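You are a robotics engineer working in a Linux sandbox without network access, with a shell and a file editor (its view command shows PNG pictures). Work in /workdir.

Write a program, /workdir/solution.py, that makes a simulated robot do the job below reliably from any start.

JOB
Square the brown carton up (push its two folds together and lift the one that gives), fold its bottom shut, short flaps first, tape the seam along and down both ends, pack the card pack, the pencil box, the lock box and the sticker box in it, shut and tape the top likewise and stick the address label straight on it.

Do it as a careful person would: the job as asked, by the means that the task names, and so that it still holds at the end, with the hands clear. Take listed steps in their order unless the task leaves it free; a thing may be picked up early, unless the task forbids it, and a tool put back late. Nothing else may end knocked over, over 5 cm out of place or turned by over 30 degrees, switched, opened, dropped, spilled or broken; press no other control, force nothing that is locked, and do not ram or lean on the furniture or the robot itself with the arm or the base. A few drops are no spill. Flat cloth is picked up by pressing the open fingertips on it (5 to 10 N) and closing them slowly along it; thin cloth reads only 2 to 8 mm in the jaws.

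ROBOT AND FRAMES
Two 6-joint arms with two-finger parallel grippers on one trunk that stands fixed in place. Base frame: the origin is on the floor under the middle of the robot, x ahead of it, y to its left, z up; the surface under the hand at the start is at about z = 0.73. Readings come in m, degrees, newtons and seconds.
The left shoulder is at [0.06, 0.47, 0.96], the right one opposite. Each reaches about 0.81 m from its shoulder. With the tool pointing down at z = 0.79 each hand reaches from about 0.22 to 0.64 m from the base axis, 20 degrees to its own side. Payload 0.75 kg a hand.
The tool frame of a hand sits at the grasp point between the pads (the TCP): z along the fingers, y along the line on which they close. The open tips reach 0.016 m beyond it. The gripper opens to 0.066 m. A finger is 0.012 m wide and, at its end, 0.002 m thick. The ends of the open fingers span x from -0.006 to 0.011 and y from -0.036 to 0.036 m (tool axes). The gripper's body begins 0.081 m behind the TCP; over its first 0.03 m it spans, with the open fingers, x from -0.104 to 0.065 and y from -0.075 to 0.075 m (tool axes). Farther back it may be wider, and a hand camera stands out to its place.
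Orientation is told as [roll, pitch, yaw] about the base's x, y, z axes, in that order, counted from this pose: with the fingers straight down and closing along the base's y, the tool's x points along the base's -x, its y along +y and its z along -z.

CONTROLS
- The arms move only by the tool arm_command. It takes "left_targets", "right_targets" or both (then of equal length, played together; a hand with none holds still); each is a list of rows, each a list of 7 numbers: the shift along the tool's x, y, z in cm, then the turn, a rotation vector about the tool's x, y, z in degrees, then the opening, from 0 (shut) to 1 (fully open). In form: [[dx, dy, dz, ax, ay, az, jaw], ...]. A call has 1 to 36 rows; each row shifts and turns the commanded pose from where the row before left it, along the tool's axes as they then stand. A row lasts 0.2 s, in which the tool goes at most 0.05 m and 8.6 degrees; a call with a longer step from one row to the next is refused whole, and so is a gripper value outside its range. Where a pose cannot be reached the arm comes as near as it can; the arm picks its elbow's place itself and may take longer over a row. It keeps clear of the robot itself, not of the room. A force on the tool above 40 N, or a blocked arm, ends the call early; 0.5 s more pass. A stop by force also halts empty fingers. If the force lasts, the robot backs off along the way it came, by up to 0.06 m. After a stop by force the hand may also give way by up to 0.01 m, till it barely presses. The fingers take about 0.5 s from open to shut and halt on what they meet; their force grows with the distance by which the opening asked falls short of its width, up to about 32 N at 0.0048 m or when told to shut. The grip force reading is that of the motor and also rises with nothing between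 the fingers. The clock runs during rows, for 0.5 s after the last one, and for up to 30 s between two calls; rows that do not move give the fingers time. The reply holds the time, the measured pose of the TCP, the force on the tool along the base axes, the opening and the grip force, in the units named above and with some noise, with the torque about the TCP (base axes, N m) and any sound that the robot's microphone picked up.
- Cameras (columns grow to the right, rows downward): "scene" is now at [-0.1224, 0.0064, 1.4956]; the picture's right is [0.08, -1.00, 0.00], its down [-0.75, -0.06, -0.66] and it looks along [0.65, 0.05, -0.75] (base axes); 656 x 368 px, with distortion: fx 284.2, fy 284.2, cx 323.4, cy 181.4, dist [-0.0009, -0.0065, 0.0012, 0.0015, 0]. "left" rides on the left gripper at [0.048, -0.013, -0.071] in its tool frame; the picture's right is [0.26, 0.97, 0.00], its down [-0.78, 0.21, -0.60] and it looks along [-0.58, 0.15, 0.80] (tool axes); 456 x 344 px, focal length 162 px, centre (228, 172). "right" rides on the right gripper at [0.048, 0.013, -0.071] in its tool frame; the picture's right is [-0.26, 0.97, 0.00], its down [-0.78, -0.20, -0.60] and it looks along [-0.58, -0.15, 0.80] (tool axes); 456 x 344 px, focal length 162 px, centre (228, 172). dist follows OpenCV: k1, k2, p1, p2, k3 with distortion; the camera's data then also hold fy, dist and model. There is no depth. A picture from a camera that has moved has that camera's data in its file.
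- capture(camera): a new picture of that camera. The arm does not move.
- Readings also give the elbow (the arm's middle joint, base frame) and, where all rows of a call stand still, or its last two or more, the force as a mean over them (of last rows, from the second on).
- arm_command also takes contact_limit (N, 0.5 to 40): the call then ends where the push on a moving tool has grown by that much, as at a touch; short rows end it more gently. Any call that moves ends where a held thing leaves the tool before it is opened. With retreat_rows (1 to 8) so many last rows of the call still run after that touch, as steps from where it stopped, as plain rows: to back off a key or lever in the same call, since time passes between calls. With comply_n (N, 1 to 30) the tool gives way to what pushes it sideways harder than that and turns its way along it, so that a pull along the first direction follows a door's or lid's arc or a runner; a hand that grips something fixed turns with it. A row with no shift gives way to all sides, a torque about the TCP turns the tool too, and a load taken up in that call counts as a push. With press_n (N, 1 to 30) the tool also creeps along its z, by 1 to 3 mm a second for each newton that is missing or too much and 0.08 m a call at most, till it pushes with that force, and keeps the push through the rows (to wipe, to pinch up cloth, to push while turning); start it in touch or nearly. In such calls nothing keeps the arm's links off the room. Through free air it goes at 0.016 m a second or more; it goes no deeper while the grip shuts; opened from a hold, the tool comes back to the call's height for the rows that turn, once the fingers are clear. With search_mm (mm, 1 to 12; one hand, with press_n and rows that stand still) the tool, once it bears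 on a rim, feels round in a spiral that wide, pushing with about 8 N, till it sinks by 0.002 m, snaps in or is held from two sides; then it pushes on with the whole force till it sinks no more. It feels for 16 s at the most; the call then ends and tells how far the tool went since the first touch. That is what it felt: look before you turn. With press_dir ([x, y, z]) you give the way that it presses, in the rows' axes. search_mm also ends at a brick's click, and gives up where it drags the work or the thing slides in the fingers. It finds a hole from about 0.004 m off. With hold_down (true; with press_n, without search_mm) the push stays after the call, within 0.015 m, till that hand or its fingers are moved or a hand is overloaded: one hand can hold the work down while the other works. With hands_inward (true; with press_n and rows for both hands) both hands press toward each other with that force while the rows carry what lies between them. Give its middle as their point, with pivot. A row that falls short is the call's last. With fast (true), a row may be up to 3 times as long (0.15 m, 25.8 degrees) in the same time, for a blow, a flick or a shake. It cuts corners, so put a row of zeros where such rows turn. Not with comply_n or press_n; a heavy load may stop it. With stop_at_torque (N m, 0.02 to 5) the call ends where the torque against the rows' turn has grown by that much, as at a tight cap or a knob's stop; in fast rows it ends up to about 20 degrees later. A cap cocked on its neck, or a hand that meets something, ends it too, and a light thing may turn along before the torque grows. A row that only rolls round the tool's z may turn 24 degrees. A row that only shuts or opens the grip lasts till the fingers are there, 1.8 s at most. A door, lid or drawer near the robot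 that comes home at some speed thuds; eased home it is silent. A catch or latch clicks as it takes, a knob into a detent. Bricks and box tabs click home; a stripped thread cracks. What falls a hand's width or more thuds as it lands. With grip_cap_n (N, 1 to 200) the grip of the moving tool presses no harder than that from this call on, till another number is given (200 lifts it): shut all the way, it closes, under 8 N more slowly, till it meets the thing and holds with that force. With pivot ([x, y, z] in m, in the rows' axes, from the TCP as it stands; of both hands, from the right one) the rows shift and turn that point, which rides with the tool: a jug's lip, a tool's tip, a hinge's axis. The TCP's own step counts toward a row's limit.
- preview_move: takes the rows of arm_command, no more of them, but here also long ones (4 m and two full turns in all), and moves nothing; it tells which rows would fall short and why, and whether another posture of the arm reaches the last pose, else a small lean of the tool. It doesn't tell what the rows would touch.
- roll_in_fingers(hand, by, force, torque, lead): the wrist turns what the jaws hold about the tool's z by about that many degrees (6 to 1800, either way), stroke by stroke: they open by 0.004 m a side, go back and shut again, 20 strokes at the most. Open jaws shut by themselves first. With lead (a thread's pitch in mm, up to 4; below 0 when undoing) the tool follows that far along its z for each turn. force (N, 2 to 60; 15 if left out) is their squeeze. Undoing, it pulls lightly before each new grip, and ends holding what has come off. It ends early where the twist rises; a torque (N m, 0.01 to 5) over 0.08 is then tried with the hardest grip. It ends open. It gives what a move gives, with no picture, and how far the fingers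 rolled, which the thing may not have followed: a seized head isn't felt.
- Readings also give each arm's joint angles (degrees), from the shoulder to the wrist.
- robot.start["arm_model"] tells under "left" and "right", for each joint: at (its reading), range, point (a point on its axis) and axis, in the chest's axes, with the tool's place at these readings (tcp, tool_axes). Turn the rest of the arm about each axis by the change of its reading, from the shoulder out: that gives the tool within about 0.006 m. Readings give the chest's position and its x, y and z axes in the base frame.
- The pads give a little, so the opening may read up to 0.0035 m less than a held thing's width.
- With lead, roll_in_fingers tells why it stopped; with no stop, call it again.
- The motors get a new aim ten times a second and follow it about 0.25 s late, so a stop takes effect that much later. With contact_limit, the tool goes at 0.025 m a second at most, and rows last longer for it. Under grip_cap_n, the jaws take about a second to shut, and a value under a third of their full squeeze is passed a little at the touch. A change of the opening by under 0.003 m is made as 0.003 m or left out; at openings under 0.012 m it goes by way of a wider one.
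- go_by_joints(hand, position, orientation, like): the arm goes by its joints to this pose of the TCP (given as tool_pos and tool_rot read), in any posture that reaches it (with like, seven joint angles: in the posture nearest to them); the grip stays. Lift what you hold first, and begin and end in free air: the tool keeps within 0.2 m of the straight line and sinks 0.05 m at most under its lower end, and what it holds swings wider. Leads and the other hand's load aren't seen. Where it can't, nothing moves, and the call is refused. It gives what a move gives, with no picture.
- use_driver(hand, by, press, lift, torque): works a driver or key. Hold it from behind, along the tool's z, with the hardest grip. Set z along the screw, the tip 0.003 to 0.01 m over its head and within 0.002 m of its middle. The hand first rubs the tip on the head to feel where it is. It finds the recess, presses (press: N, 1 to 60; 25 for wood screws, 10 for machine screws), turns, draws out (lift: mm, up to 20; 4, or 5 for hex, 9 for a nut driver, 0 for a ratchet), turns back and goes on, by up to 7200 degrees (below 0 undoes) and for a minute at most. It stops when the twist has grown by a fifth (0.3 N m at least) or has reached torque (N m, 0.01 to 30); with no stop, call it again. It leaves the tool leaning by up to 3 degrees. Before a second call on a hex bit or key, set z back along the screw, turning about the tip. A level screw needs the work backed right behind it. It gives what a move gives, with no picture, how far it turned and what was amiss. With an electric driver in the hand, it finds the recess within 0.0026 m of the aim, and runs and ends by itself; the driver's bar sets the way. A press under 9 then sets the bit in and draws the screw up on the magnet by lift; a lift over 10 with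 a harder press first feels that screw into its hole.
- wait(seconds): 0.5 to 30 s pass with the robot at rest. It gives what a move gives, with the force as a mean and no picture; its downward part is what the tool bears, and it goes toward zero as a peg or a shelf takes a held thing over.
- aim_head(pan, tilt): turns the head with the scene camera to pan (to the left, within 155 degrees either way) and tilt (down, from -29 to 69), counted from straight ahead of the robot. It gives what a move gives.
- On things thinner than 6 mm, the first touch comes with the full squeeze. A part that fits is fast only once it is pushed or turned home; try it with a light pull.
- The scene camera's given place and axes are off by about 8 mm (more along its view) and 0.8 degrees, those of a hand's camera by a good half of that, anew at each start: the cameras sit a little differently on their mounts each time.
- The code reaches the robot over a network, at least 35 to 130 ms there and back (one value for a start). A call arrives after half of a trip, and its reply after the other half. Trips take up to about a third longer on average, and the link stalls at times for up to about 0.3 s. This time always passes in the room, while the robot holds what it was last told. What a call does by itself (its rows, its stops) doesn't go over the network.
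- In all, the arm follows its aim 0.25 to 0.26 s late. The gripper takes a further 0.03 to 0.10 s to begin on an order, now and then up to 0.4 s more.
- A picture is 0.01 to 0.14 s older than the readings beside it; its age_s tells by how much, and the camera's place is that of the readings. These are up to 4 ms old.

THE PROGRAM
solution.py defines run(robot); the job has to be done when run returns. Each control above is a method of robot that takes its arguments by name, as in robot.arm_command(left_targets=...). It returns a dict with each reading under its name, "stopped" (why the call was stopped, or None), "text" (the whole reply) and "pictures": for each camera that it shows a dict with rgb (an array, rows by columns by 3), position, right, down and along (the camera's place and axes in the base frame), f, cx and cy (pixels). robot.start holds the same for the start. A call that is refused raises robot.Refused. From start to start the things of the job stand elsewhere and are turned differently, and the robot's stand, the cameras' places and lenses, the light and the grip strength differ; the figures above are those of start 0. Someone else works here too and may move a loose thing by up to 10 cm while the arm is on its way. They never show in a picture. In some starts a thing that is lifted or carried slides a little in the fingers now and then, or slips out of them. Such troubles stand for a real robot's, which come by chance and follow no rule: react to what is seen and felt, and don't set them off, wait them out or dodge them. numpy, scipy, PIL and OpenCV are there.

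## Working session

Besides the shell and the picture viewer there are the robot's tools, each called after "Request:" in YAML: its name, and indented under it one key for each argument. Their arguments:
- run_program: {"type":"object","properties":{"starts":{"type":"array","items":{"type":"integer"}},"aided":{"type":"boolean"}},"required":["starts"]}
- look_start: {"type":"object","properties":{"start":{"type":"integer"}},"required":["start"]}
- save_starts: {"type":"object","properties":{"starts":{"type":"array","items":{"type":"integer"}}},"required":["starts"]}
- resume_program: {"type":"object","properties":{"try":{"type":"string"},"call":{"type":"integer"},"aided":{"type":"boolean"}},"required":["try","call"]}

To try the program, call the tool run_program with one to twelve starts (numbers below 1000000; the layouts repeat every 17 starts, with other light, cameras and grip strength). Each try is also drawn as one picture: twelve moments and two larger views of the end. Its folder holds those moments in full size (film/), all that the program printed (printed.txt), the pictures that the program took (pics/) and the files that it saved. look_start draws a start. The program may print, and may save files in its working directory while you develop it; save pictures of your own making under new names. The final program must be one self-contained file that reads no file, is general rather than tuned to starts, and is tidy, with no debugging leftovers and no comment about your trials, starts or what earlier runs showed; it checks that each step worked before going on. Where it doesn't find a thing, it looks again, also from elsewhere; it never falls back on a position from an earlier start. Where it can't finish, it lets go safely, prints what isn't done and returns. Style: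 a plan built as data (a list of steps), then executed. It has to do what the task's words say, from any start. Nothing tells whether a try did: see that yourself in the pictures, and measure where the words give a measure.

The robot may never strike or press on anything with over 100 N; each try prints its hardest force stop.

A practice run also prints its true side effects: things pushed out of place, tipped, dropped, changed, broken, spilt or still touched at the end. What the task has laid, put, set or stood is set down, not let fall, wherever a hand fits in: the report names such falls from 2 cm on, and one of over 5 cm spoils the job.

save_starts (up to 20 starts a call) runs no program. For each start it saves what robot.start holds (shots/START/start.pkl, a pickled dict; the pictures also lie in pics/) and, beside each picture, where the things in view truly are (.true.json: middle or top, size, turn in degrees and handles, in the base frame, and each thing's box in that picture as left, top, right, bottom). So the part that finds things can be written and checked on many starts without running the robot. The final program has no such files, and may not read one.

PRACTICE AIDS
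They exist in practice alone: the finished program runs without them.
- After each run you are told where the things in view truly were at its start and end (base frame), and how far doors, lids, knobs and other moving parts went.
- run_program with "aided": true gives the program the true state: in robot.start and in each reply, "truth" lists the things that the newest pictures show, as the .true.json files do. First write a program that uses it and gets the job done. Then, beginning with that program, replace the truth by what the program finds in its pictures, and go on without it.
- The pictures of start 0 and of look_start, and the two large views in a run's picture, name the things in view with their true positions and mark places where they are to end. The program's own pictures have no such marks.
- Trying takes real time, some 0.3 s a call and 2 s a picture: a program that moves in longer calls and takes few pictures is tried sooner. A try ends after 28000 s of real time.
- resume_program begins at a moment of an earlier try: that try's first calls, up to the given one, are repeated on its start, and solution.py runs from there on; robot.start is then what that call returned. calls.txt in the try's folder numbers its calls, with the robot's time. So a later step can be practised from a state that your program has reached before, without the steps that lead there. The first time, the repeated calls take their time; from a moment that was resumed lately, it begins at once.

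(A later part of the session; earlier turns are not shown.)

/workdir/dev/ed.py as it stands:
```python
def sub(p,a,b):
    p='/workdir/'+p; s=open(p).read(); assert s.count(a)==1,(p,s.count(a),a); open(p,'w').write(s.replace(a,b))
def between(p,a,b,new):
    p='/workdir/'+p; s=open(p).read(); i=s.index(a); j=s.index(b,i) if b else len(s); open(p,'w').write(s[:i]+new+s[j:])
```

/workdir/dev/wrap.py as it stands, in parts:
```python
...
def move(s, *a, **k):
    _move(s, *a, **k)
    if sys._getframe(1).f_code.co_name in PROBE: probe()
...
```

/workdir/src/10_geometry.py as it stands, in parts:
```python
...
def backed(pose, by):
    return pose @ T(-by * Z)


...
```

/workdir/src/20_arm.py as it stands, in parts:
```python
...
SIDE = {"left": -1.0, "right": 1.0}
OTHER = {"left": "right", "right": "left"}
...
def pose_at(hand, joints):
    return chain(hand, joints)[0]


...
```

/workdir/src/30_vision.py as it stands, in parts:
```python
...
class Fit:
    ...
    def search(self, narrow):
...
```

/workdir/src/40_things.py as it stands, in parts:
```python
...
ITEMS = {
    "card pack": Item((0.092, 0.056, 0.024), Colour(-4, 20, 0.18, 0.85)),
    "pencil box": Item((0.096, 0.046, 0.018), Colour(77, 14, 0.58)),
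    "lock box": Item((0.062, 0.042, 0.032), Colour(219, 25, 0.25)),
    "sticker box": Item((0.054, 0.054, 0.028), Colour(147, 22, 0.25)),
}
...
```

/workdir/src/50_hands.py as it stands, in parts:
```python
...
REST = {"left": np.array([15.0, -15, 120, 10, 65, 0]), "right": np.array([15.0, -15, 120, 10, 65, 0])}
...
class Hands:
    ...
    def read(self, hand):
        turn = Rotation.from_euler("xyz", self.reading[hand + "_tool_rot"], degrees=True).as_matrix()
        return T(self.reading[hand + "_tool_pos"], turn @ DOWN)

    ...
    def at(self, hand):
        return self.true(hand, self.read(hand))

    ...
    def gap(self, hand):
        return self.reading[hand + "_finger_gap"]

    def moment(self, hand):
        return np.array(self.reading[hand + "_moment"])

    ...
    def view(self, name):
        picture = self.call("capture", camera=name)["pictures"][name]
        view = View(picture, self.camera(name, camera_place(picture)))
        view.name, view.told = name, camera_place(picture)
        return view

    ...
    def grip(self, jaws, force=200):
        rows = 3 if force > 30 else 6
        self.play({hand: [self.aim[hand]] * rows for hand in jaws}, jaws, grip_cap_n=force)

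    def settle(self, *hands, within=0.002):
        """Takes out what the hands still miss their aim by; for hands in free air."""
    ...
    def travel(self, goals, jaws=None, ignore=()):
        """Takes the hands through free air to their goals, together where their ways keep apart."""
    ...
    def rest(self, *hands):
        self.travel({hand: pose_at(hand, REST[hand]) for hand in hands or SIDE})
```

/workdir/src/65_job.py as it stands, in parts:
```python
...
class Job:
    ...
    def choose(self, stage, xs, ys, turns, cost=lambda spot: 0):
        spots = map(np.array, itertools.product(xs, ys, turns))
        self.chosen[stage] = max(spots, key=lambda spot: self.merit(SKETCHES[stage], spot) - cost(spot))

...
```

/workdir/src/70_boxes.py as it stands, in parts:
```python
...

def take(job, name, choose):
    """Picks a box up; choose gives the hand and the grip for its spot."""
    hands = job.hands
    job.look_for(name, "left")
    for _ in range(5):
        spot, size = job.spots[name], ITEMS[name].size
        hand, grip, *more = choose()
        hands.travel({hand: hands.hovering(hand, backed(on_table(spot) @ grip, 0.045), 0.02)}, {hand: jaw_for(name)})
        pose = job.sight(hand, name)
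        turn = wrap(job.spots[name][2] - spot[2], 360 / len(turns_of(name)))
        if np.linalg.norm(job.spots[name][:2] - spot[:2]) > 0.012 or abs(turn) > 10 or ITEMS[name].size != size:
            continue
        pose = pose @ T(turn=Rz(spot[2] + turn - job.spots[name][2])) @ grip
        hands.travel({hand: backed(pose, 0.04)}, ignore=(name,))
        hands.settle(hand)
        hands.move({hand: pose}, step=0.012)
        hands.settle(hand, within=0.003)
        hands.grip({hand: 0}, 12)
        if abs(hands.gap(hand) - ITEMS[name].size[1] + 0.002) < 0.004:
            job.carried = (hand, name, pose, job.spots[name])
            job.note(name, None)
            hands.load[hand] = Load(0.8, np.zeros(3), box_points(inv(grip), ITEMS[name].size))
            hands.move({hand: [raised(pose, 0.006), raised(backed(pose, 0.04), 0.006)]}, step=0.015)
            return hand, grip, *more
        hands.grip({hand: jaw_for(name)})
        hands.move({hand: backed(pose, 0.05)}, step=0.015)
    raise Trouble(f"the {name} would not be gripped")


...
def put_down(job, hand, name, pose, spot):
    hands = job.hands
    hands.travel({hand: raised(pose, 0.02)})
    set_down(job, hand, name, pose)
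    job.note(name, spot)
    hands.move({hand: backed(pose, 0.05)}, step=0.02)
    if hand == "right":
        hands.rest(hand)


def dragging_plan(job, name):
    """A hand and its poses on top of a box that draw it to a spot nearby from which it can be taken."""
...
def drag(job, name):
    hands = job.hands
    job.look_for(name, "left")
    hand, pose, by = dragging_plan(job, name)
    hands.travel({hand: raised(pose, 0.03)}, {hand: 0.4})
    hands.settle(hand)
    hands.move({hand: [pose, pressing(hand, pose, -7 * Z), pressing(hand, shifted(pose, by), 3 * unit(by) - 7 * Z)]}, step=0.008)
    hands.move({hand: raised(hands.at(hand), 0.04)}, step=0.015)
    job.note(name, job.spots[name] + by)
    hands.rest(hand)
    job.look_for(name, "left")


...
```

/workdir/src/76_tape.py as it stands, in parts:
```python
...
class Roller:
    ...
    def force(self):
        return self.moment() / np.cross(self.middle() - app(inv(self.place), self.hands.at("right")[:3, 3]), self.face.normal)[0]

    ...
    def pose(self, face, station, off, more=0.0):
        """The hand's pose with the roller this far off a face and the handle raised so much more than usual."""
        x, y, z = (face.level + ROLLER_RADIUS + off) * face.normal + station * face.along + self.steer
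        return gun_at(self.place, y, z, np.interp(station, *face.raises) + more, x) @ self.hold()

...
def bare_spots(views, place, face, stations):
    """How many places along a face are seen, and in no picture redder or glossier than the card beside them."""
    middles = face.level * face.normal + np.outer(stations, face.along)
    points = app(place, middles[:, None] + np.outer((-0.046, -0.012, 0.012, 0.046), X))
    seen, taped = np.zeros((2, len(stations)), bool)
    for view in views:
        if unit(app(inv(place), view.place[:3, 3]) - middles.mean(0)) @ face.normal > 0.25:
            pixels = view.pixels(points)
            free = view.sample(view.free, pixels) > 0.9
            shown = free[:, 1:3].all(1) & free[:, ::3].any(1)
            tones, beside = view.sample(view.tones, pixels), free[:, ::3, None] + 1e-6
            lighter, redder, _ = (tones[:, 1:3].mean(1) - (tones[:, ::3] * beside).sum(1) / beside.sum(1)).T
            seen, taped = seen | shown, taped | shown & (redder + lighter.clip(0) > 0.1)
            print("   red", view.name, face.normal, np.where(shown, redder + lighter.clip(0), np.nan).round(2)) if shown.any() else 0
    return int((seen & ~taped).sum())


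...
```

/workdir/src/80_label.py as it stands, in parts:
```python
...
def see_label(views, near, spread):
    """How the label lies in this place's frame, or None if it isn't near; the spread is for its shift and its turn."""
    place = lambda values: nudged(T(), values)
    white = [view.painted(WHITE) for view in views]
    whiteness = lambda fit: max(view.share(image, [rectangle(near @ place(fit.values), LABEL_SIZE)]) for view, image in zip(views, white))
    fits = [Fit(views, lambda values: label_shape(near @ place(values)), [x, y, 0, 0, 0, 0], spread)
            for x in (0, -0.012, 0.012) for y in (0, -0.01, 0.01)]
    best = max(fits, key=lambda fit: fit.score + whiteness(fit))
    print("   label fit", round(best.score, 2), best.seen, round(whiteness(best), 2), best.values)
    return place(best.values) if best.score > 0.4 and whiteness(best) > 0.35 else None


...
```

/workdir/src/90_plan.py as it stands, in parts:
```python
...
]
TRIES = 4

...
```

View /workdir/v/a.png

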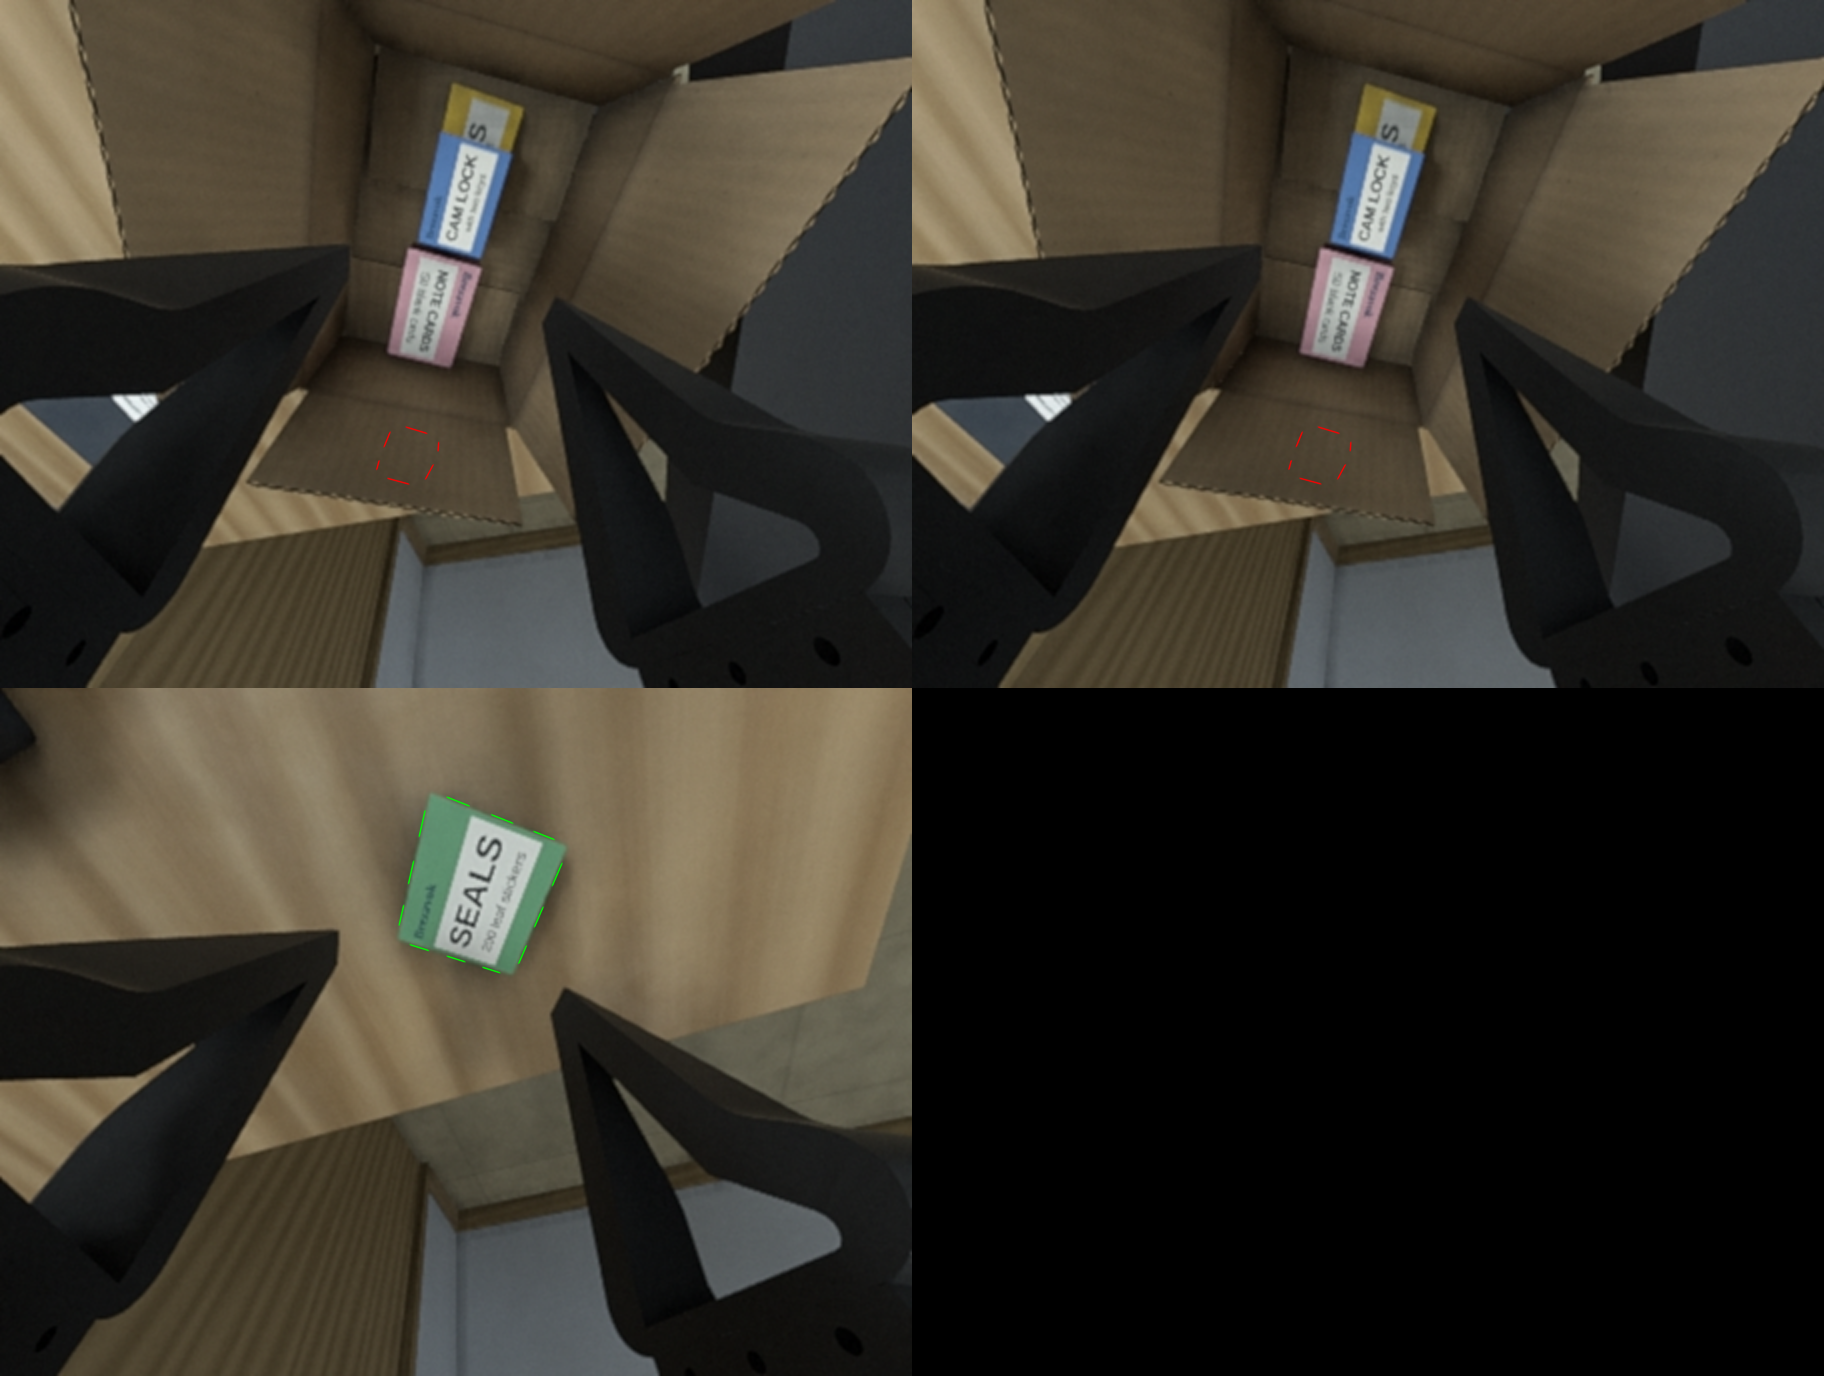

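```bash
cd /workdir && python3 - <<'E'
exec(open('/workdir/dev/ed.py').read())
sub('src/70_boxes.py','''        hands.move({hand: pose}, step=0.012)
        hands.settle(hand, within=0.003)
        hands.grip({hand: 0}, 12)
''','''        hands.move({hand: backed(pose, 0.008)}, step=0.008)
        if hands.at(hand)[2, 3] < pose[2, 3] + 0.014:  # else a finger has come down on the box
            hands.move({hand: pose}, step=0.008)
            hands.settle(hand, within=0.003)
            hands.grip({hand: 0}, 12)
''')
sub('src/70_boxes.py','''        if abs(hands.gap(hand) - ITEMS[name].size[1] + 0.002) < 0.004:''','''        if not hands.jaw[hand] and abs(hands.gap(hand) - ITEMS[name].size[1] + 0.002) < 0.004:''')
sub('src/70_boxes.py','''        hand, grip, *more = choose()
''','''        hand, grip, *more = choose()
        hands.rest(OTHER[hand])
''')
sub('src/70_boxes.py','''    hand, pose, by = dragging_plan(job, name)
''','''    hand, pose, by = dragging_plan(job, name)
    hands.rest(OTHER[hand])
''')
sub('src/70_boxes.py','''    hands.move({hand: backed(pose, 0.05)}, step=0.02)
    if hand == "right":
        hands.rest(hand)
''','''    hands.move({hand: backed(pose, 0.05)}, step=0.02)
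    hands.rest(hand)
''')
sub('src/50_hands.py','''        self.travel({hand: pose_at(hand, REST[hand]) for hand in hands or SIDE})
''','''        goals = {hand: pose_at(hand, REST[hand]) for hand in hands or SIDE}
        self.travel({hand: goal for hand, goal in goals.items() if not np.allclose(self.aim[hand], goal)})
''')
sub('src/90_plan.py','TRIES = 4','TRIES = 5')
sub('src/76_tape.py','''            print("   red", view.name, face.normal, np.where(shown, redder + lighter.clip(0), np.nan).round(2)) if shown.any() else 0
''','')
sub('src/80_label.py','''    print("   label fit", round(best.score, 2), best.seen, round(whiteness(best), 2), best.values)
''','')
E
cat dev/b2.py; cat dev/wrap.py; cat go.sh; cat dev/t28.py; grep -n "no free way" -B8 -A3 runs/128_start74/log.txt | cut -c1-170
```

```text
_press=Roller.press
def press(s,station,force):
    out=sys.stdout; sys.stdout=io.StringIO(); n=len(s.hands.heard)
    try: _press(s,station,force)
    finally: txt=sys.stdout.getvalue(); sys.stdout=out
    tr=''; heard=s.hands.heard[n:].strip()
    if TRUTH==True or TRUTH=='rip' and (heard or s.force()>HARDEST_ROLLING-1):
        LOG.capture(camera='scene')
        if 'red tape gun' in LOG.fresh: tr=gun_state(JOB[0]).split(' H')[0]+' c '+f0(spot_of(true_place(JOB[0]))*[1000,1000,1])
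    print(f"#{LOG.n} {'FTN'[int(s.face.normal[1])+1]}{station*1000:.0f} ask {force:.1f} f {s.force():.1f} g {s.hands.gap('right')*1000:.1f} est {f0(s.middle()*1000)} {tr} {heard}", *[l for l in txt.split('\n') if 'STOP' in l or 'SHORT' in l])
Roller.press=press; TRUTH='rip'


# ======================= dev only
import pickle, time, base64, sys, traceback
np.set_printoptions(precision=3, suppress=True, linewidth=190)
class Log:
    def __init__(s, robot):
        s.robot = robot; s.Refused = robot.Refused; s.start = robot.start; s.t0 = time.time(); s.n = 0; s.truth = {}; s.fresh = {}
        s.items = [('start', {}, s.strip(robot.start))]; s.marks = {}
    def strip(s, r):
        if 'truth' in r: s.fresh = {t['name']: t for t in r['truth']}; s.truth.update(s.fresh)
        r = dict(r); r['pictures'] = {c: {k: v for k, v in p.items() if k != 'rgb'} for c, p in r.get('pictures', {}).items()}
        return r
    def __getattr__(s, n):
        def f(**k):
            r = getattr(s.robot, n)(**k); s.n += 1; s.items.append((n, k, s.strip(r)))
            if r.get('stopped'): print('   STOP', r['stopped'][:110])
            for key in r:
                if 'out of reach' in key: print('   SHORT', key[:12], str(r[key])[:150])
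            return r
        return f
f0 = lambda v: ','.join(f'{x:.0f}' for x in v)
_play = Hands.play
def play(s, paths, jaws=None, **o):
    n = len(s.heard); ok = _play(s, paths, jaws, **o); fr = sys._getframe(1)
    while fr.f_code.co_name in ('move', 'grip', 'settle', 'travel', 'rest', '<lambda>', '<dictcomp>'): last = fr.f_code.co_name; fr = fr.f_back
    print(f"#{LOG.n} {s.reading['t']:.0f}s {fr.f_code.co_name}:{sys._getframe(1).f_code.co_name}", *(f"{h[0]} {f0(s.at(h)[:3,3]*1000)} e {f0((s.at(h)-s.aim[h])[:3,3]*1000)} F {f0(s.reading[h+'_ft_force'])} g {s.gap(h)*1000:.1f} |" for h in paths), s.heard[n:].strip())
    if sys._getframe(1).f_code.co_name in PROBE: probe()
    LOG.items.append(('joints', {}, {h: (sys._getframe(1).f_code.co_name, joints_for(h, s.sent[h])[0], joints_for(h, s.read(h))[0], joints_for(h, s.aim[h])[0] - s.offsets[h], s.heading[h].copy(), s.trim[h].copy()) for h in paths} | {'pictures': {}}))
    return ok
Hands.play = play
def mark(job, step=None):
    h = job.hands; r = h.robot; h.robot = None
    f = io.BytesIO(); Pick(f).dump((job, step, LOG.n, LOG.truth)); LOG.marks[LOG.n] = f.getvalue(); h.robot = r
import io
class Pick(pickle.Pickler):
    def persistent_id(s, o): return o.__name__ if isinstance(o, type) and globals().get(o.__name__) is o else None
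class Unpick(pickle.Unpickler):
    def persistent_load(s, n): return globals()[n]
JOB = [None]
def true_gun(job):
    from scipy.optimize import least_squares
    g = LOG.fresh['red tape gun']; d = np.subtract(g['handles'][0], g['centre']); guess = (job.hands.at('right') @ inv(job.gun_hold))[:3, :3]
    def res(v):
        R = rotm(v) @ guess
        return np.r_[(R @ [-.0937, -.017, 0] - d) * 1000, wrap(np.degrees(np.arctan2(R[1, 0], R[0, 0])) - g['yaw']) * np.hypot(R[0, 0], R[1, 0]) * 2, (np.degrees(np.arccos(R[2, 2])) - g['tilt']) * 2, v * .05]
    return T(g['centre'], rotm(least_squares(res, np.zeros(3)).x) @ guess)
LASTP = [None]
def true_place(job):
    own = place_of(job.carton); F = LOG.fresh; g = lambda n: np.array(F['brown carton ' + n]['centre'])
    side = 'top' if job.carton.height == ON_BOTTOM else 'bottom'; a, b = f'front {side} flap', f'back {side} flap'
    if all('brown carton ' + n in F and F['brown carton ' + n]['now'] > 80 for n in (a, b)):
        d = g(a) - g(b); LASTP[0] = T([*(g(a) + g(b))[:2] / 2, own[2, 3]], Rz(job.carton.spot[2] + wrap(np.degrees(np.arctan2(d[1], d[0])) - job.carton.spot[2], 180)))
    if 'brown carton inside' in F:
        c = F['brown carton inside']; LASTP[0] = T([*c['top'][:2], own[2, 3]], Rz(job.carton.spot[2] + wrap(c['yaw'] + 90 - job.carton.spot[2], 180)))
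    return own if LASTP[0] is None else LASTP[0]
def gun_state(job):
    G = true_gun(job); H = inv(G) @ job.hands.at('right'); L = inv(true_place(job)) @ G
    return f"|roller {f0(app(L, ROLLER) * 1000)} t {np.degrees(np.arctan2(-L[2, 0], -L[1, 0])):.0f} gz {f0(np.degrees(L[1:3, 2]))} H {f0(H[:3, 3] * 1000)} {f0(rotv(H[:3, :3] @ Rz(180) @ DOWN))} M {job.hands.moment('right') @ place_of(job.carton)[:3, 0]:.2f}"
def state(tag=''):
    o = []
    for n, t in LOG.fresh.items():
        if 'now' in t:
            if 'flap' in n and abs(t['now']) < 1.5 or ('back wall' in n or 'right wall' in n) and 'brown carton left wall' in LOG.fresh: continue
            o.append(''.join(w[0] for w in n.split()[2:]).upper() + f"={t['now']:.0f}")
    g = lambda n: np.array(LOG.fresh['brown carton ' + n]['centre'])
    for a, b, turn in (('left wall', 'right wall', -90), ('left top flap', 'right top flap', -90), ('left bottom flap', 'right bottom flap', -90)):
        if all('brown carton ' + n in LOG.fresh for n in (a, b)):
            d = g(a) - g(b); o.append(f"at {f0((g(a)+g(b))*500)} yaw {wrap(np.degrees(np.arctan2(d[1],d[0]))+turn-45,180)+45:.0f}"); break
    if JOB[0] and JOB[0].hands.load['right'].weight > 2 and 'red tape gun' in LOG.fresh: o.append(gun_state(JOB[0]))
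    print('   TRUE', tag, ' '.join(sorted(o)))
PROBE = set(); STOP = None; INIT = None
def probe(tag=''):
    LOG.capture(camera='scene'); state(tag)
_move = Hands.move
def move(s, *a, **k):
    _move(s, *a, **k)
    if sys._getframe(1).f_code.co_name in PROBE: probe()
Hands.move = move
class Halt(BaseException): pass
def traced(k, step):
    def action(job):
        mark(job, k); JOB[0] = job
        if STOP and step.name.startswith(STOP): raise Halt()
        print(f'== {LOG.n} [{k}] {step.name}')
        try: step.action(job)
        except (ArithmeticError, LookupError, ValueError, TypeError, AttributeError, NameError): traceback.print_exc(file=sys.stdout); raise
        if 'label' in step.name: print('   LABEL', {k: v for k, v in LOG.truth.get('address label', {}).items() if k in ('centre', 'yaw', 'tilt')})
        if k == 1: print('   chosen', {n: v.round(3).tolist() for n, v in job.chosen.items()})
        if job.carton: probe(); c = job.carton; print('   OWN at', f0(np.array(c.spot) * [1000, 1000, 1]), 'skew', round(c.skew), 'flaps', f0(c.flaps))
    return step._replace(action=action)
PLAN = [traced(k, step) for k, step in enumerate(PLAN)]
_run = run
def resumed(robot):
    job, step, LOG.n, LOG.truth = Unpick(io.BytesIO(base64.b64decode(min(INIT, key=lambda e: abs(e[0] - robot.start['t']) if 't' in robot.start else np.abs(np.subtract(e[2], robot.start['pictures']['scene']['position'])).sum())[1]))).load(); job.hands.robot = robot; JOB[0] = job; job.hands.__dict__.setdefault("adrift", set()); job.__dict__.setdefault("maybe", []); job.__dict__.setdefault("label_yaw", None); job.__dict__.setdefault("carried", None); [job.__dict__.setdefault(k, False) for k in ("held_shut", "creased", "taped")]
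    if 'body' in globals(): body(job)
    else: carry_out(job, step)
def run(robot):
    global LOG
    LOG = Log(robot); out = sys.stdout; sys.stdout = open('log.txt', 'w', buffering=1)
    try: (resumed if INIT else _run)(LOG)
    except Halt: pass
    except Exception: traceback.print_exc(file=sys.stdout)
    finally:
        pickle.dump(LOG.items, open('log.pkl', 'wb')); pickle.dump(LOG.marks, open('marks.pkl', 'wb')); print('real', round(time.time() - LOG.t0)); sys.stdout.close(); sys.stdout = out
def once(*names):
    """dev: no second try of these steps"""
    def guard(step):
        def action(job):
            try: step.action(job)
            except Trouble as t: print('Trouble', t); probe(); raise Halt()
        return step._replace(action=action)
    PLAN[:] = [guard(s) if any(s.name.startswith(n) for n in names) else s for s in PLAN]

_recover = recover
def recover(job):
    probe('at trouble'); _recover(job); probe('recovered')
    if job.carton: c = job.carton; print('   OWN at', f0(np.array(c.spot) * [1000, 1000, 1]), 'skew', round(c.skew), 'flaps', f0(c.flaps), c.height, c.lying)
#!/bin/bash
cd /workdir; echo "$1" > /tmp/opt.py; ./mk.sh /tmp/opt.py
import sys,re,time; sys.path.insert(0,'/workdir/dev')
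from src import *
run='115_start55'; job=job_at(run); L=load(run); txt=open('/workdir/runs/'+run+'/log.txt').read()
V=views_of(run,job); 
print({n:find(V[:1],n) for n in THINGS})
calls=[int(m[1]) for m in re.finditer(r'#(\d+) \d+s take:travel l',txt)]
v=[v for v in V if v.name=='left' and calls[-1]<v.call<calls[-1]+4 or v.name=='left' and calls[-2]<v.call<calls[-2]+4][-1]
job.hands.view=lambda n:v; print(job.spots['lock box']); t=time.time(); print(job.sight('left','lock box'),ITEMS['lock box'],job.spots['lock box'],time.time()-t)
print([t for t in v.reply['truth'] if 'lock' in t['name']]); print(packing_grip(job,'lock box',job.spots['lock box']))
class Stop(Exception): pass
def stop(*a,**k): raise Stop()
def fake_play(self,paths,jaws=None,**o):
    for h,p in paths.items(): self.orders(h,p); self.aim[h]=p[-1]
    return True
Hands.play=fake_play; Hands.settle=lambda *a,**k:None; Hands.anchor=lambda *a:None; Hands.gap=lambda s,h:.031
job.look_for=lambda n,*f:job.spots[n]
print(take(job,'lock box',lambda:('left',packing_grip(job,'lock box',job.spots['lock box'])))[0])
run='115_start52'; job=job_at(run,249); V=views_of(run,job,(252,)); job.hands.view=lambda n:V[0]; Hands.gap=lambda s,h:.022
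take_gun(job); print(job.gun_home); put_gun_back(job); print(job.spots['gun'])
run='115_start57'; job=job_at(run,518); print(best_yaw(job,on_table(job.spots['feeder'])@T([-LABEL_AHEAD,0,LABEL_HEIGHT])))
16-#34 70s take:settle r 478,-6,783 e -2,-1,-6 F 8,6,-4 g 66.0 | 
17-#35 72s take:move r 491,14,765 e 2,1,10 F -8,-9,9 g 66.0 | 
18-#36 73s take:settle r 491,15,765 e 3,2,10 F -9,-10,14 g 66.0 | 
19-#37 73s take:settle r 493,16,765 e 4,3,10 F -3,-5,19 g 66.0 | 
20-#38 80s take:grip r 479,31,765 e -10,18,10 F -5,-2,15 g 0.0 | 
21-#39 81s take:grip r 496,18,765 e 8,5,10 F 1,1,14 g 64.0 | 
22-#40 83s take:move r 473,-15,772 e -5,-5,-26 F 6,7,-3 g 64.0 | 
23-#41 85s take:travel r 479,-9,805 e -0,-2,-6 F -1,0,-3 g 64.0 | 
24:Trouble in the step 'make room': no free way for the left hand to [0.433 0.026 0.816]
25-   TRUE at trouble LW=2
26-#46 93s come_clear:move r 482,-9,809 e 2,1,4 F -6,-5,2 g 64.0 | 
27-#47 95s come_clear:move r 473,-26,859 e -1,-1,-6 F 6,7,-2 g 64.0 | 
```

```bash
cd /workdir && python3 - <<'E'
import re,glob,collections
good=[];bad=[]
for f in glob.glob('runs/1[12][0-9]_*/log.txt'):
    L=[l for l in open(f) if ' take:' in l]
    for i,l in enumerate(L):
        if 'take:grip' in l and i>1 and 'take:grip' not in L[i-1]:
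            j=i-1
            while 'take:move' not in L[j] and j>0: j-=1
            z=int(re.search(r' e (\S+)',L[j])[1].split(',')[2]); g=float(re.search(r' g (\S+)',l)[1])
            (good if i+1<len(L) and 'take:move' in L[i+1] else bad).append((z,g,f[5:16]))
print(sorted(collections.Counter(z for z,_,_ in good).items())); print(sorted(bad))
E
python3 - <<'E'
exec(open('/workdir/dev/ed.py').read())
sub('src/70_boxes.py','''        hands.move({hand: backed(pose, 0.008)}, step=0.008)
        if hands.at(hand)[2, 3] < pose[2, 3] + 0.014:  # else a finger has come down on the box
            hands.move({hand: pose}, step=0.008)
            hands.settle(hand, within=0.003)
''','''        if comes_down(hands, hand, pose):
            hands.settle(hand, within=0.003)
''')
sub('src/70_boxes.py','''def take(job, name, choose):''','''def comes_down(hands, hand, pose):
    """Lowers the open fingers round a box; False if one of them lands on it."""
    for back in (0.008, 0):
        hands.move({hand: backed(pose, back)}, step=0.008)
        if (hands.at(hand) - hands.aim[hand])[2, 3] > 0.007:
            return False
    return True


def take(job, name, choose):''')
E
python3 dev/t28.py 2>&1 | tail -5
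```

```text
[(-5, 1), (-4, 4), (-3, 15), (-2, 39), (-1, 57), (0, 53), (1, 36), (2, 17), (3, 6), (4, 4), (5, 2), (9, 2)]
[(-2, 0.0, '128_start71'), (-2, 0.6, '121_start53'), (-1, 0.0, '111_start39'), (-1, 31.2, '115_start55'), (-1, 31.2, '115_start55'), (-1, 44.7, '115_start60'), (-1, 52.9, '115_start52'), (0, 31.2, '115_start55'), (0, 31.2, '115_start55'), (0, 31.2, '115_start55'), (0, 31.2, '115_start55'), (0, 31.2, '115_start55'), (0, 44.8, '115_start56'), (2, 0.0, '121_start61'), (2, 31.2, '115_start55'), (10, 0.0, '128_start74'), (10, 0.4, '115_start47'), (19, 0.0, '128_start75')]
    print(take(job,'lock box',lambda:('left',packing_grip(job,'lock box',job.spots['lock box'])))[0])
          ~~~~^^^^^^^^^^^^^^^^^^^^^^^^^^^^^^^^^^^^^^^^^^^^^^^^^^^^^^^^^^^^^^^^^^^^^^^^^^^^^^^^^^^
  File "/workdir/src/70_boxes.py", line 77, in take
    raise Trouble(f"the {name} would not be gripped")
src.Trouble: the lock box would not be gripped
```

```bash
cd /workdir && grep -n -A4 "take:move.* e [-0-9]*,[-0-9]*,9 " runs/1[12][0-9]_*/log.txt | cut -c1-140; grep -n -B5 -A3 "take:move.* e [-0-9]*,[-0-9]*,10 " runs/115_start47/log.txt | cut -c1-140; sed -i 's/    return True$/    self.jaw.update({h:np.atleast_1d(j)[-1] for h,j in (jaws or {}).items()}); return True/; s/^Hands.play=fake_play;/Hands.play=fake_play; Hands.at=lambda s,h:s.aim[h];/' dev/t28.py; python3 dev/t28.py 2>&1 | tail -5
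```

```text
runs/115_start55/log.txt:234:#291 554s take:move l 604,337,760 e 2,2,9 F 2,0,2 g 66.0 | 
runs/115_start55/log.txt-235-#292 555s take:settle l 601,335,749 e -2,0,-2 F -10,2,2 g 66.0 | 
runs/115_start55/log.txt-236-#293 556s take:settle l 604,334,752 e 1,-1,1 F -7,2,0 g 66.0 | 
runs/115_start55/log.txt-237-#294 558s take:grip l 604,334,753 e 2,-2,1 F 1,-0,1 g 55.5 | 
runs/115_start55/log.txt-238-#295 560s take:move l 607,333,793 e 1,-2,-5 F -1,-0,-4 g 55.5 | 
--
runs/128_start69/log.txt:38:#62 114s take:move l 536,99,762 e 2,2,9 F -24,16,15 g 62.8 | 
runs/128_start69/log.txt-39-   STOP stopped in row 1 (left hand): the force on the tool passed its limit at 40 N (the readings are from afte
runs/128_start69/log.txt-40-#63 114s take:settle l 536,97,762 e 0,0,0 F -4,2,5 g 63.6 | 
runs/128_start69/log.txt-41-#64 117s take:grip l 537,97,763 e 0,-0,0 F -4,2,1 g 52.9 | 
runs/128_start69/log.txt-42-#65 118s take:move l 531,117,787 e -2,0,-7 F 8,-5,-4 g 52.9 | 
12-#26 60s make_room:travel l 348,361,992 e 1,0,-1 F 2,-1,2 g 66.0 | r 348,-361,995 e 1,-0,2 F 4,1,1 g 66.0 | 
13-#30 68s take:travel l 431,41,817 e -2,-1,1 F 0,-0,2 g 66.0 | 
14-#33 69s take:travel l 428,45,791 e -2,-1,0 F 0,-1,2 g 66.0 | 
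15-#34 70s take:settle l 430,46,789 e 0,0,-2 F 1,-2,1 g 66.0 | 
16-#35 70s take:settle l 430,45,792 e 0,-0,1 F -6,5,2 g 66.0 | 
17:#36 72s take:move l 429,41,761 e -0,-5,10 F -8,6,10 g 65.4 | 
18-#37 72s take:settle l 427,45,744 e -3,-1,-7 F -1,1,6 g 65.8 | 
19-#38 73s take:settle l 426,47,748 e -3,1,-3 F -7,5,0 g 65.3 | 
20-#39 78s take:grip l 435,48,752 e 6,2,1 F 4,-3,-1 g 0.4 | 
 [-0.111  0.994  0.    -0.617]
 [ 0.     0.     1.     0.723]
 [ 0.     0.     0.     1.   ]]
[ 0.481 -0.617 -6.358]
-80
```

```bash
cd /workdir && python3 - <<'E'
exec(open('/workdir/dev/ed.py').read())
sub('src/70_boxes.py','''[2, 3] > 0.007:
            return False''','''[2, 3] > 0.006 and hands.force(hand)[2] > 6:
            return False''')
sub('src/50_hands.py','''    def moment(self, hand):''','''    def force(self, hand):
        return np.array(self.reading[hand + "_ft_force"])

    def moment(self, hand):''')
E
python3 dev/t28.py 2>&1 | tail -2; ./go.sh "$(cat dev/b2.py)
TRUTH=False"
```

```text
[ 0.481 -0.617 -6.358]
-80
```

Request:
run_program:
  starts: [55,69,72,76,77,78,79,80,81,82,83,84]
  aided: true

```text
start 55: the program ran to its end; ended at 935 s after 534 calls; force stops 0; side effects: none; picture: runs/129_start55/film.png
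truly, at the start (base frame, m): brown carton middle [0.387, -0.125, 0.732], turned -90.0 degrees; card pack middle [0.268, 0.144, 0.742], turned -98.0 degrees; brown carton inside top [0.347, -0.125, 0.808], turned -90.0 degrees; pencil box middle [0.395, 0.068, 0.739], turned -7.0 degrees; lock box middle [0.321, 0.248, 0.746], turned 62.0 degrees; sticker box middle [0.466, 0.265, 0.744], turned -93.0 degrees; address label middle [0.53, 0.11, 0.806], turned -90.0 degrees; brown carton left bottom flap middle [0.307, -0.095, 0.738], turned to 0.0 degrees (shut 90.0, open 0.0); brown carton front bottom flap middle [0.303, -0.125, 0.732], turned to 0.0 degrees (shut 90.0, open 0.0); brown carton left wall middle [0.387, -0.095, 0.738], turned to 2.0 degrees (shut 90.0, open 0.0); brown carton back bottom flap middle [0.303, -0.275, 0.741], turned to 0.0 degrees (shut 90.0, open 0.0); brown carton back wall middle [0.387, -0.275, 0.741], turned to 178.0 degrees (shut 90.0, open 0.0); brown carton left top flap middle [0.467, -0.095, 0.738], turned to 0.0 degrees (shut 90.0, open 0.0); brown carton front top flap middle [0.471, -0.125, 0.732], turned to 0.0 degrees (shut 90.0, open 0.0); brown carton back top flap middle [0.471, -0.275, 0.741], turned to 0.0 degrees (shut 90.0, open 0.0); label feeder middle [0.583, 0.11, 0.767], turned -90.0 degrees
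truly, at the end (base frame, m): brown carton middle [0.393, -0.043, 0.777], turned -36.0 degrees; address label middle [0.371, -0.076, 0.826], turned -125.0 degrees; brown carton back top flap middle [0.331, -0.14, 0.823], turned to 90.1 degrees (shut 90.0, open 0.0); brown carton right top flap middle [0.405, -0.148, 0.819], turned to 90.0 degrees (shut 90.0, open 0.0); brown carton back wall middle [0.308, -0.171, 0.777], turned to 92.6 degrees (shut 90.0, open 0.0); red tape gun middle [0.424, -0.517, 0.759], turned 12.0 degrees; brown carton right wall middle [0.437, -0.17, 0.777], turned to 87.4 degrees (shut 90.0, open 0.0); brown carton front top flap middle [0.371, -0.074, 0.823], turned to 90.3 degrees (shut 90.0, open 0.0); brown carton left top flap middle [0.296, -0.065, 0.819], turned to 90.0 degrees (shut 90.0, open 0.0); brown carton left wall middle [0.264, -0.044, 0.777], turned to 87.4 degrees (shut 90.0, open 0.0); label feeder middle [0.583, 0.11, 0.767], turned -90.0 degrees
truly, parts that move: brown carton left bottom flap turns from 90 (shut) to 0 (open) degrees: 0 at the start, -2 to 110.1 on the way, 89.7 at the end; brown carton front bottom flap turns from 90 (shut) to 0 (open) degrees: 0 at the start, -12.5 to 90.3 on the way, 90 at the end; brown carton left wall turns from 90 (shut) to 0 (open) degrees: 2 at the start, 2 to 135 on the way, 87.4 at the end; brown carton back bottom flap turns from 90 (shut) to 0 (open) degrees: 0 at the start, -10.4 to 90.3 on the way, 90 at the end; brown carton back wall turns from 90 (shut) to 0 (open) degrees: 178 at the start, 45 to 178 on the way, 92.6 at the end; brown carton left top flap turns from 90 (shut) to 0 (open) degrees: 0 at the start, -0.8 to 112.3 on the way, 90 at the end; brown carton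 front top flap turns from 90 (shut) to 0 (open) degrees: 0 at the start, -59.9 to 90.3 on the way, 90.3 at the end; brown carton back top flap turns from 90 (shut) to 0 (open) degrees: 0 at the start, -56.5 to 90.3 on the way, 90.1 at the end

start 69: the program ran to its end; ended at 990 s after 604 calls; force stops 0; side effects: none; picture: runs/129_start69/film.png
truly, at the start (base frame, m): brown carton middle [0.489, -0.182, 0.732], turned -76.0 degrees; card pack middle [0.416, 0.091, 0.742], turned 20.0 degrees; brown carton inside top [0.45, -0.191, 0.808], turned -76.0 degrees; pencil box middle [0.361, 0.19, 0.739], turned -179.0 degrees; lock box middle [0.307, 0.102, 0.746], turned -22.0 degrees; sticker box middle [0.537, 0.092, 0.744], turned 92.0 degrees; address label middle [0.607, 0.06, 0.806], turned -75.0 degrees; label feeder middle [0.658, 0.073, 0.767], turned -75.0 degrees; brown carton left bottom flap middle [0.404, -0.172, 0.738], turned to 0.0 degrees (shut 90.0, open 0.0); brown carton front bottom flap middle [0.407, -0.202, 0.732], turned to 0.0 degrees (shut 90.0, open 0.0); brown carton left wall middle [0.482, -0.153, 0.738], turned to 2.0 degrees (shut 90.0, open 0.0); brown carton back bottom flap middle [0.442, -0.348, 0.741], turned to 0.0 degrees (shut 90.0, open 0.0); brown carton left top flap middle [0.559, -0.134, 0.738], turned to 0.0 degrees (shut 90.0, open 0.0); brown carton back wall middle [0.524, -0.328, 0.741], turned to 178.0 degrees (shut 90.0, open 0.0); brown carton front top flap middle [0.57, -0.163, 0.732], turned to 0.0 degrees (shut 90.0, open 0.0); brown carton back top flap middle [0.605, -0.308, 0.741], turned to 0.0 degrees (shut 90.0, open 0.0)
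truly, at the end (base frame, m): brown carton middle [0.411, -0.021, 0.777], turned -30.0 degrees; address label middle [0.393, -0.057, 0.826], turned -121.0 degrees; brown carton back top flap middle [0.36, -0.124, 0.823], turned to 90.1 degrees (shut 90.0, open 0.0); brown carton back wall middle [0.341, -0.158, 0.777], turned to 92.5 degrees (shut 90.0, open 0.0); brown carton right top flap middle [0.435, -0.124, 0.819], turned to 90.0 degrees (shut 90.0, open 0.0); brown carton right wall middle [0.469, -0.142, 0.777], turned to 87.5 degrees (shut 90.0, open 0.0); brown carton front top flap middle [0.392, -0.054, 0.823], turned to 90.3 degrees (shut 90.0, open 0.0); brown carton left top flap middle [0.317, -0.054, 0.819], turned to 90.0 degrees (shut 90.0, open 0.0); red tape gun middle [0.472, -0.615, 0.759], turned -7.0 degrees; brown carton left wall middle [0.283, -0.037, 0.777], turned to 87.5 degrees (shut 90.0, open 0.0)
truly, parts that move: brown carton left bottom flap turns from 90 (shut) to 0 (open) degrees: 0 at the start, -3.2 to 111.2 on the way, 89.7 at the end; brown carton front bottom flap turns from 90 (shut) to 0 (open) degrees: 0 at the start, -12.9 to 90.3 on the way, 90 at the end; brown carton left wall turns from 90 (shut) to 0 (open) degrees: 2 at the start, 2 to 135 on the way, 87.5 at the end; brown carton back bottom flap turns from 90 (shut) to 0 (open) degrees: 0 at the start, -10.3 to 90.3 on the way, 90 at the end; brown carton left top flap turns from 90 (shut) to 0 (open) degrees: 0 at the start, -4 to 109.2 on the way, 90 at the end; brown carton back wall turns from 90 (shut) to 0 (open) degrees: 178 at the start, 45 to 178 on the way, 92.5 at the end; brown carton front top flap turns from 90 (shut) to 0 (open) degrees: 0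 at the start, -54.4 to 90.3 on the way, 90.3 at the end; brown carton back top flap turns from 90 (shut) to 0 (open) degrees: 0 at the start, -58.1 to 90.1 on the way, 90.1 at the end

start 72: the program ran to its end; ended at 897 s after 501 calls; force stops 0; side effects: none; picture: runs/129_start72/film.png
truly, at the start (base frame, m): brown carton middle [0.387, -0.125, 0.732], turned -90.0 degrees; card pack middle [0.268, 0.144, 0.742], turned -98.0 degrees; brown carton inside top [0.347, -0.125, 0.808], turned -90.0 degrees; pencil box middle [0.395, 0.068, 0.739], turned -7.0 degrees; lock box middle [0.321, 0.248, 0.746], turned 62.0 degrees; sticker box middle [0.466, 0.265, 0.744], turned -93.0 degrees; address label middle [0.53, 0.11, 0.806], turned -90.0 degrees; brown carton left wall middle [0.387, -0.095, 0.738], turned to 2.0 degrees (shut 90.0, open 0.0); brown carton left top flap middle [0.467, -0.095, 0.738], turned to 0.0 degrees (shut 90.0, open 0.0); brown carton left bottom flap middle [0.307, -0.095, 0.738], turned to 0.0 degrees (shut 90.0, open 0.0); brown carton front top flap middle [0.471, -0.125, 0.732], turned to 0.0 degrees (shut 90.0, open 0.0); brown carton front bottom flap middle [0.303, -0.125, 0.732], turned to 0.0 degrees (shut 90.0, open 0.0); brown carton back wall middle [0.387, -0.275, 0.741], turned to 178.0 degrees (shut 90.0, open 0.0); brown carton back top flap middle [0.471, -0.275, 0.741], turned to 0.0 degrees (shut 90.0, open 0.0); brown carton back bottom flap middle [0.303, -0.275, 0.741], turned to 0.0 degrees (shut 90.0, open 0.0); label feeder middle [0.583, 0.11, 0.767], turned -90.0 degrees
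truly, at the end (base frame, m): brown carton middle [0.394, -0.042, 0.777], turned -36.0 degrees; address label middle [0.372, -0.076, 0.825], turned -126.0 degrees; brown carton back top flap middle [0.331, -0.139, 0.823], turned to 90.3 degrees (shut 90.0, open 0.0); brown carton right top flap middle [0.405, -0.148, 0.819], turned to 90.0 degrees (shut 90.0, open 0.0); brown carton back wall middle [0.308, -0.169, 0.777], turned to 92.6 degrees (shut 90.0, open 0.0); red tape gun middle [0.406, -0.523, 0.759], turned 11.0 degrees; brown carton right wall middle [0.437, -0.169, 0.777], turned to 87.4 degrees (shut 90.0, open 0.0); brown carton front top flap middle [0.371, -0.073, 0.823], turned to 90.3 degrees (shut 90.0, open 0.0); brown carton left top flap middle [0.297, -0.064, 0.819], turned to 90.0 degrees (shut 90.0, open 0.0); brown carton left wall middle [0.265, -0.043, 0.777], turned to 87.4 degrees (shut 90.0, open 0.0); label feeder middle [0.583, 0.11, 0.767], turned -90.0 degrees
truly, parts that move: brown carton left wall turns from 90 (shut) to 0 (open) degrees: 2 at the start, 2 to 135 on the way, 87.4 at the end; brown carton left top flap turns from 90 (shut) to 0 (open) degrees: 0 at the start, -0.3 to 111.5 on the way, 90 at the end; brown carton left bottom flap turns from 90 (shut) to 0 (open) degrees: 0 at the start, -1.4 to 111.8 on the way, 89.7 at the end; brown carton front top flap turns from 90 (shut) to 0 (open) degrees: 0 at the start, -59.2 to 90.3 on the way, 90.3 at the end; brown carton front bottom flap turns from 90 (shut) to 0 (open) degrees: 0 at the start, -12.4 to 90.3 on the way, 90 at the end; brown carton back wall turns from 90 (shut) to 0 (open) degrees: 178 at the start, 45 to 178 on the way, 92.6 at the end; brown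 carton back top flap turns from 90 (shut) to 0 (open) degrees: 0 at the start, -56.3 to 90.3 on the way, 90.3 at the end; brown carton back bottom flap turns from 90 (shut) to 0 (open) degrees: 0 at the start, -12.6 to 90.3 on the way, 90 at the end

start 76: the program ran to its end; ended at 947 s after 550 calls; force stops 0; side effects: none; picture: runs/129_start76/film.png
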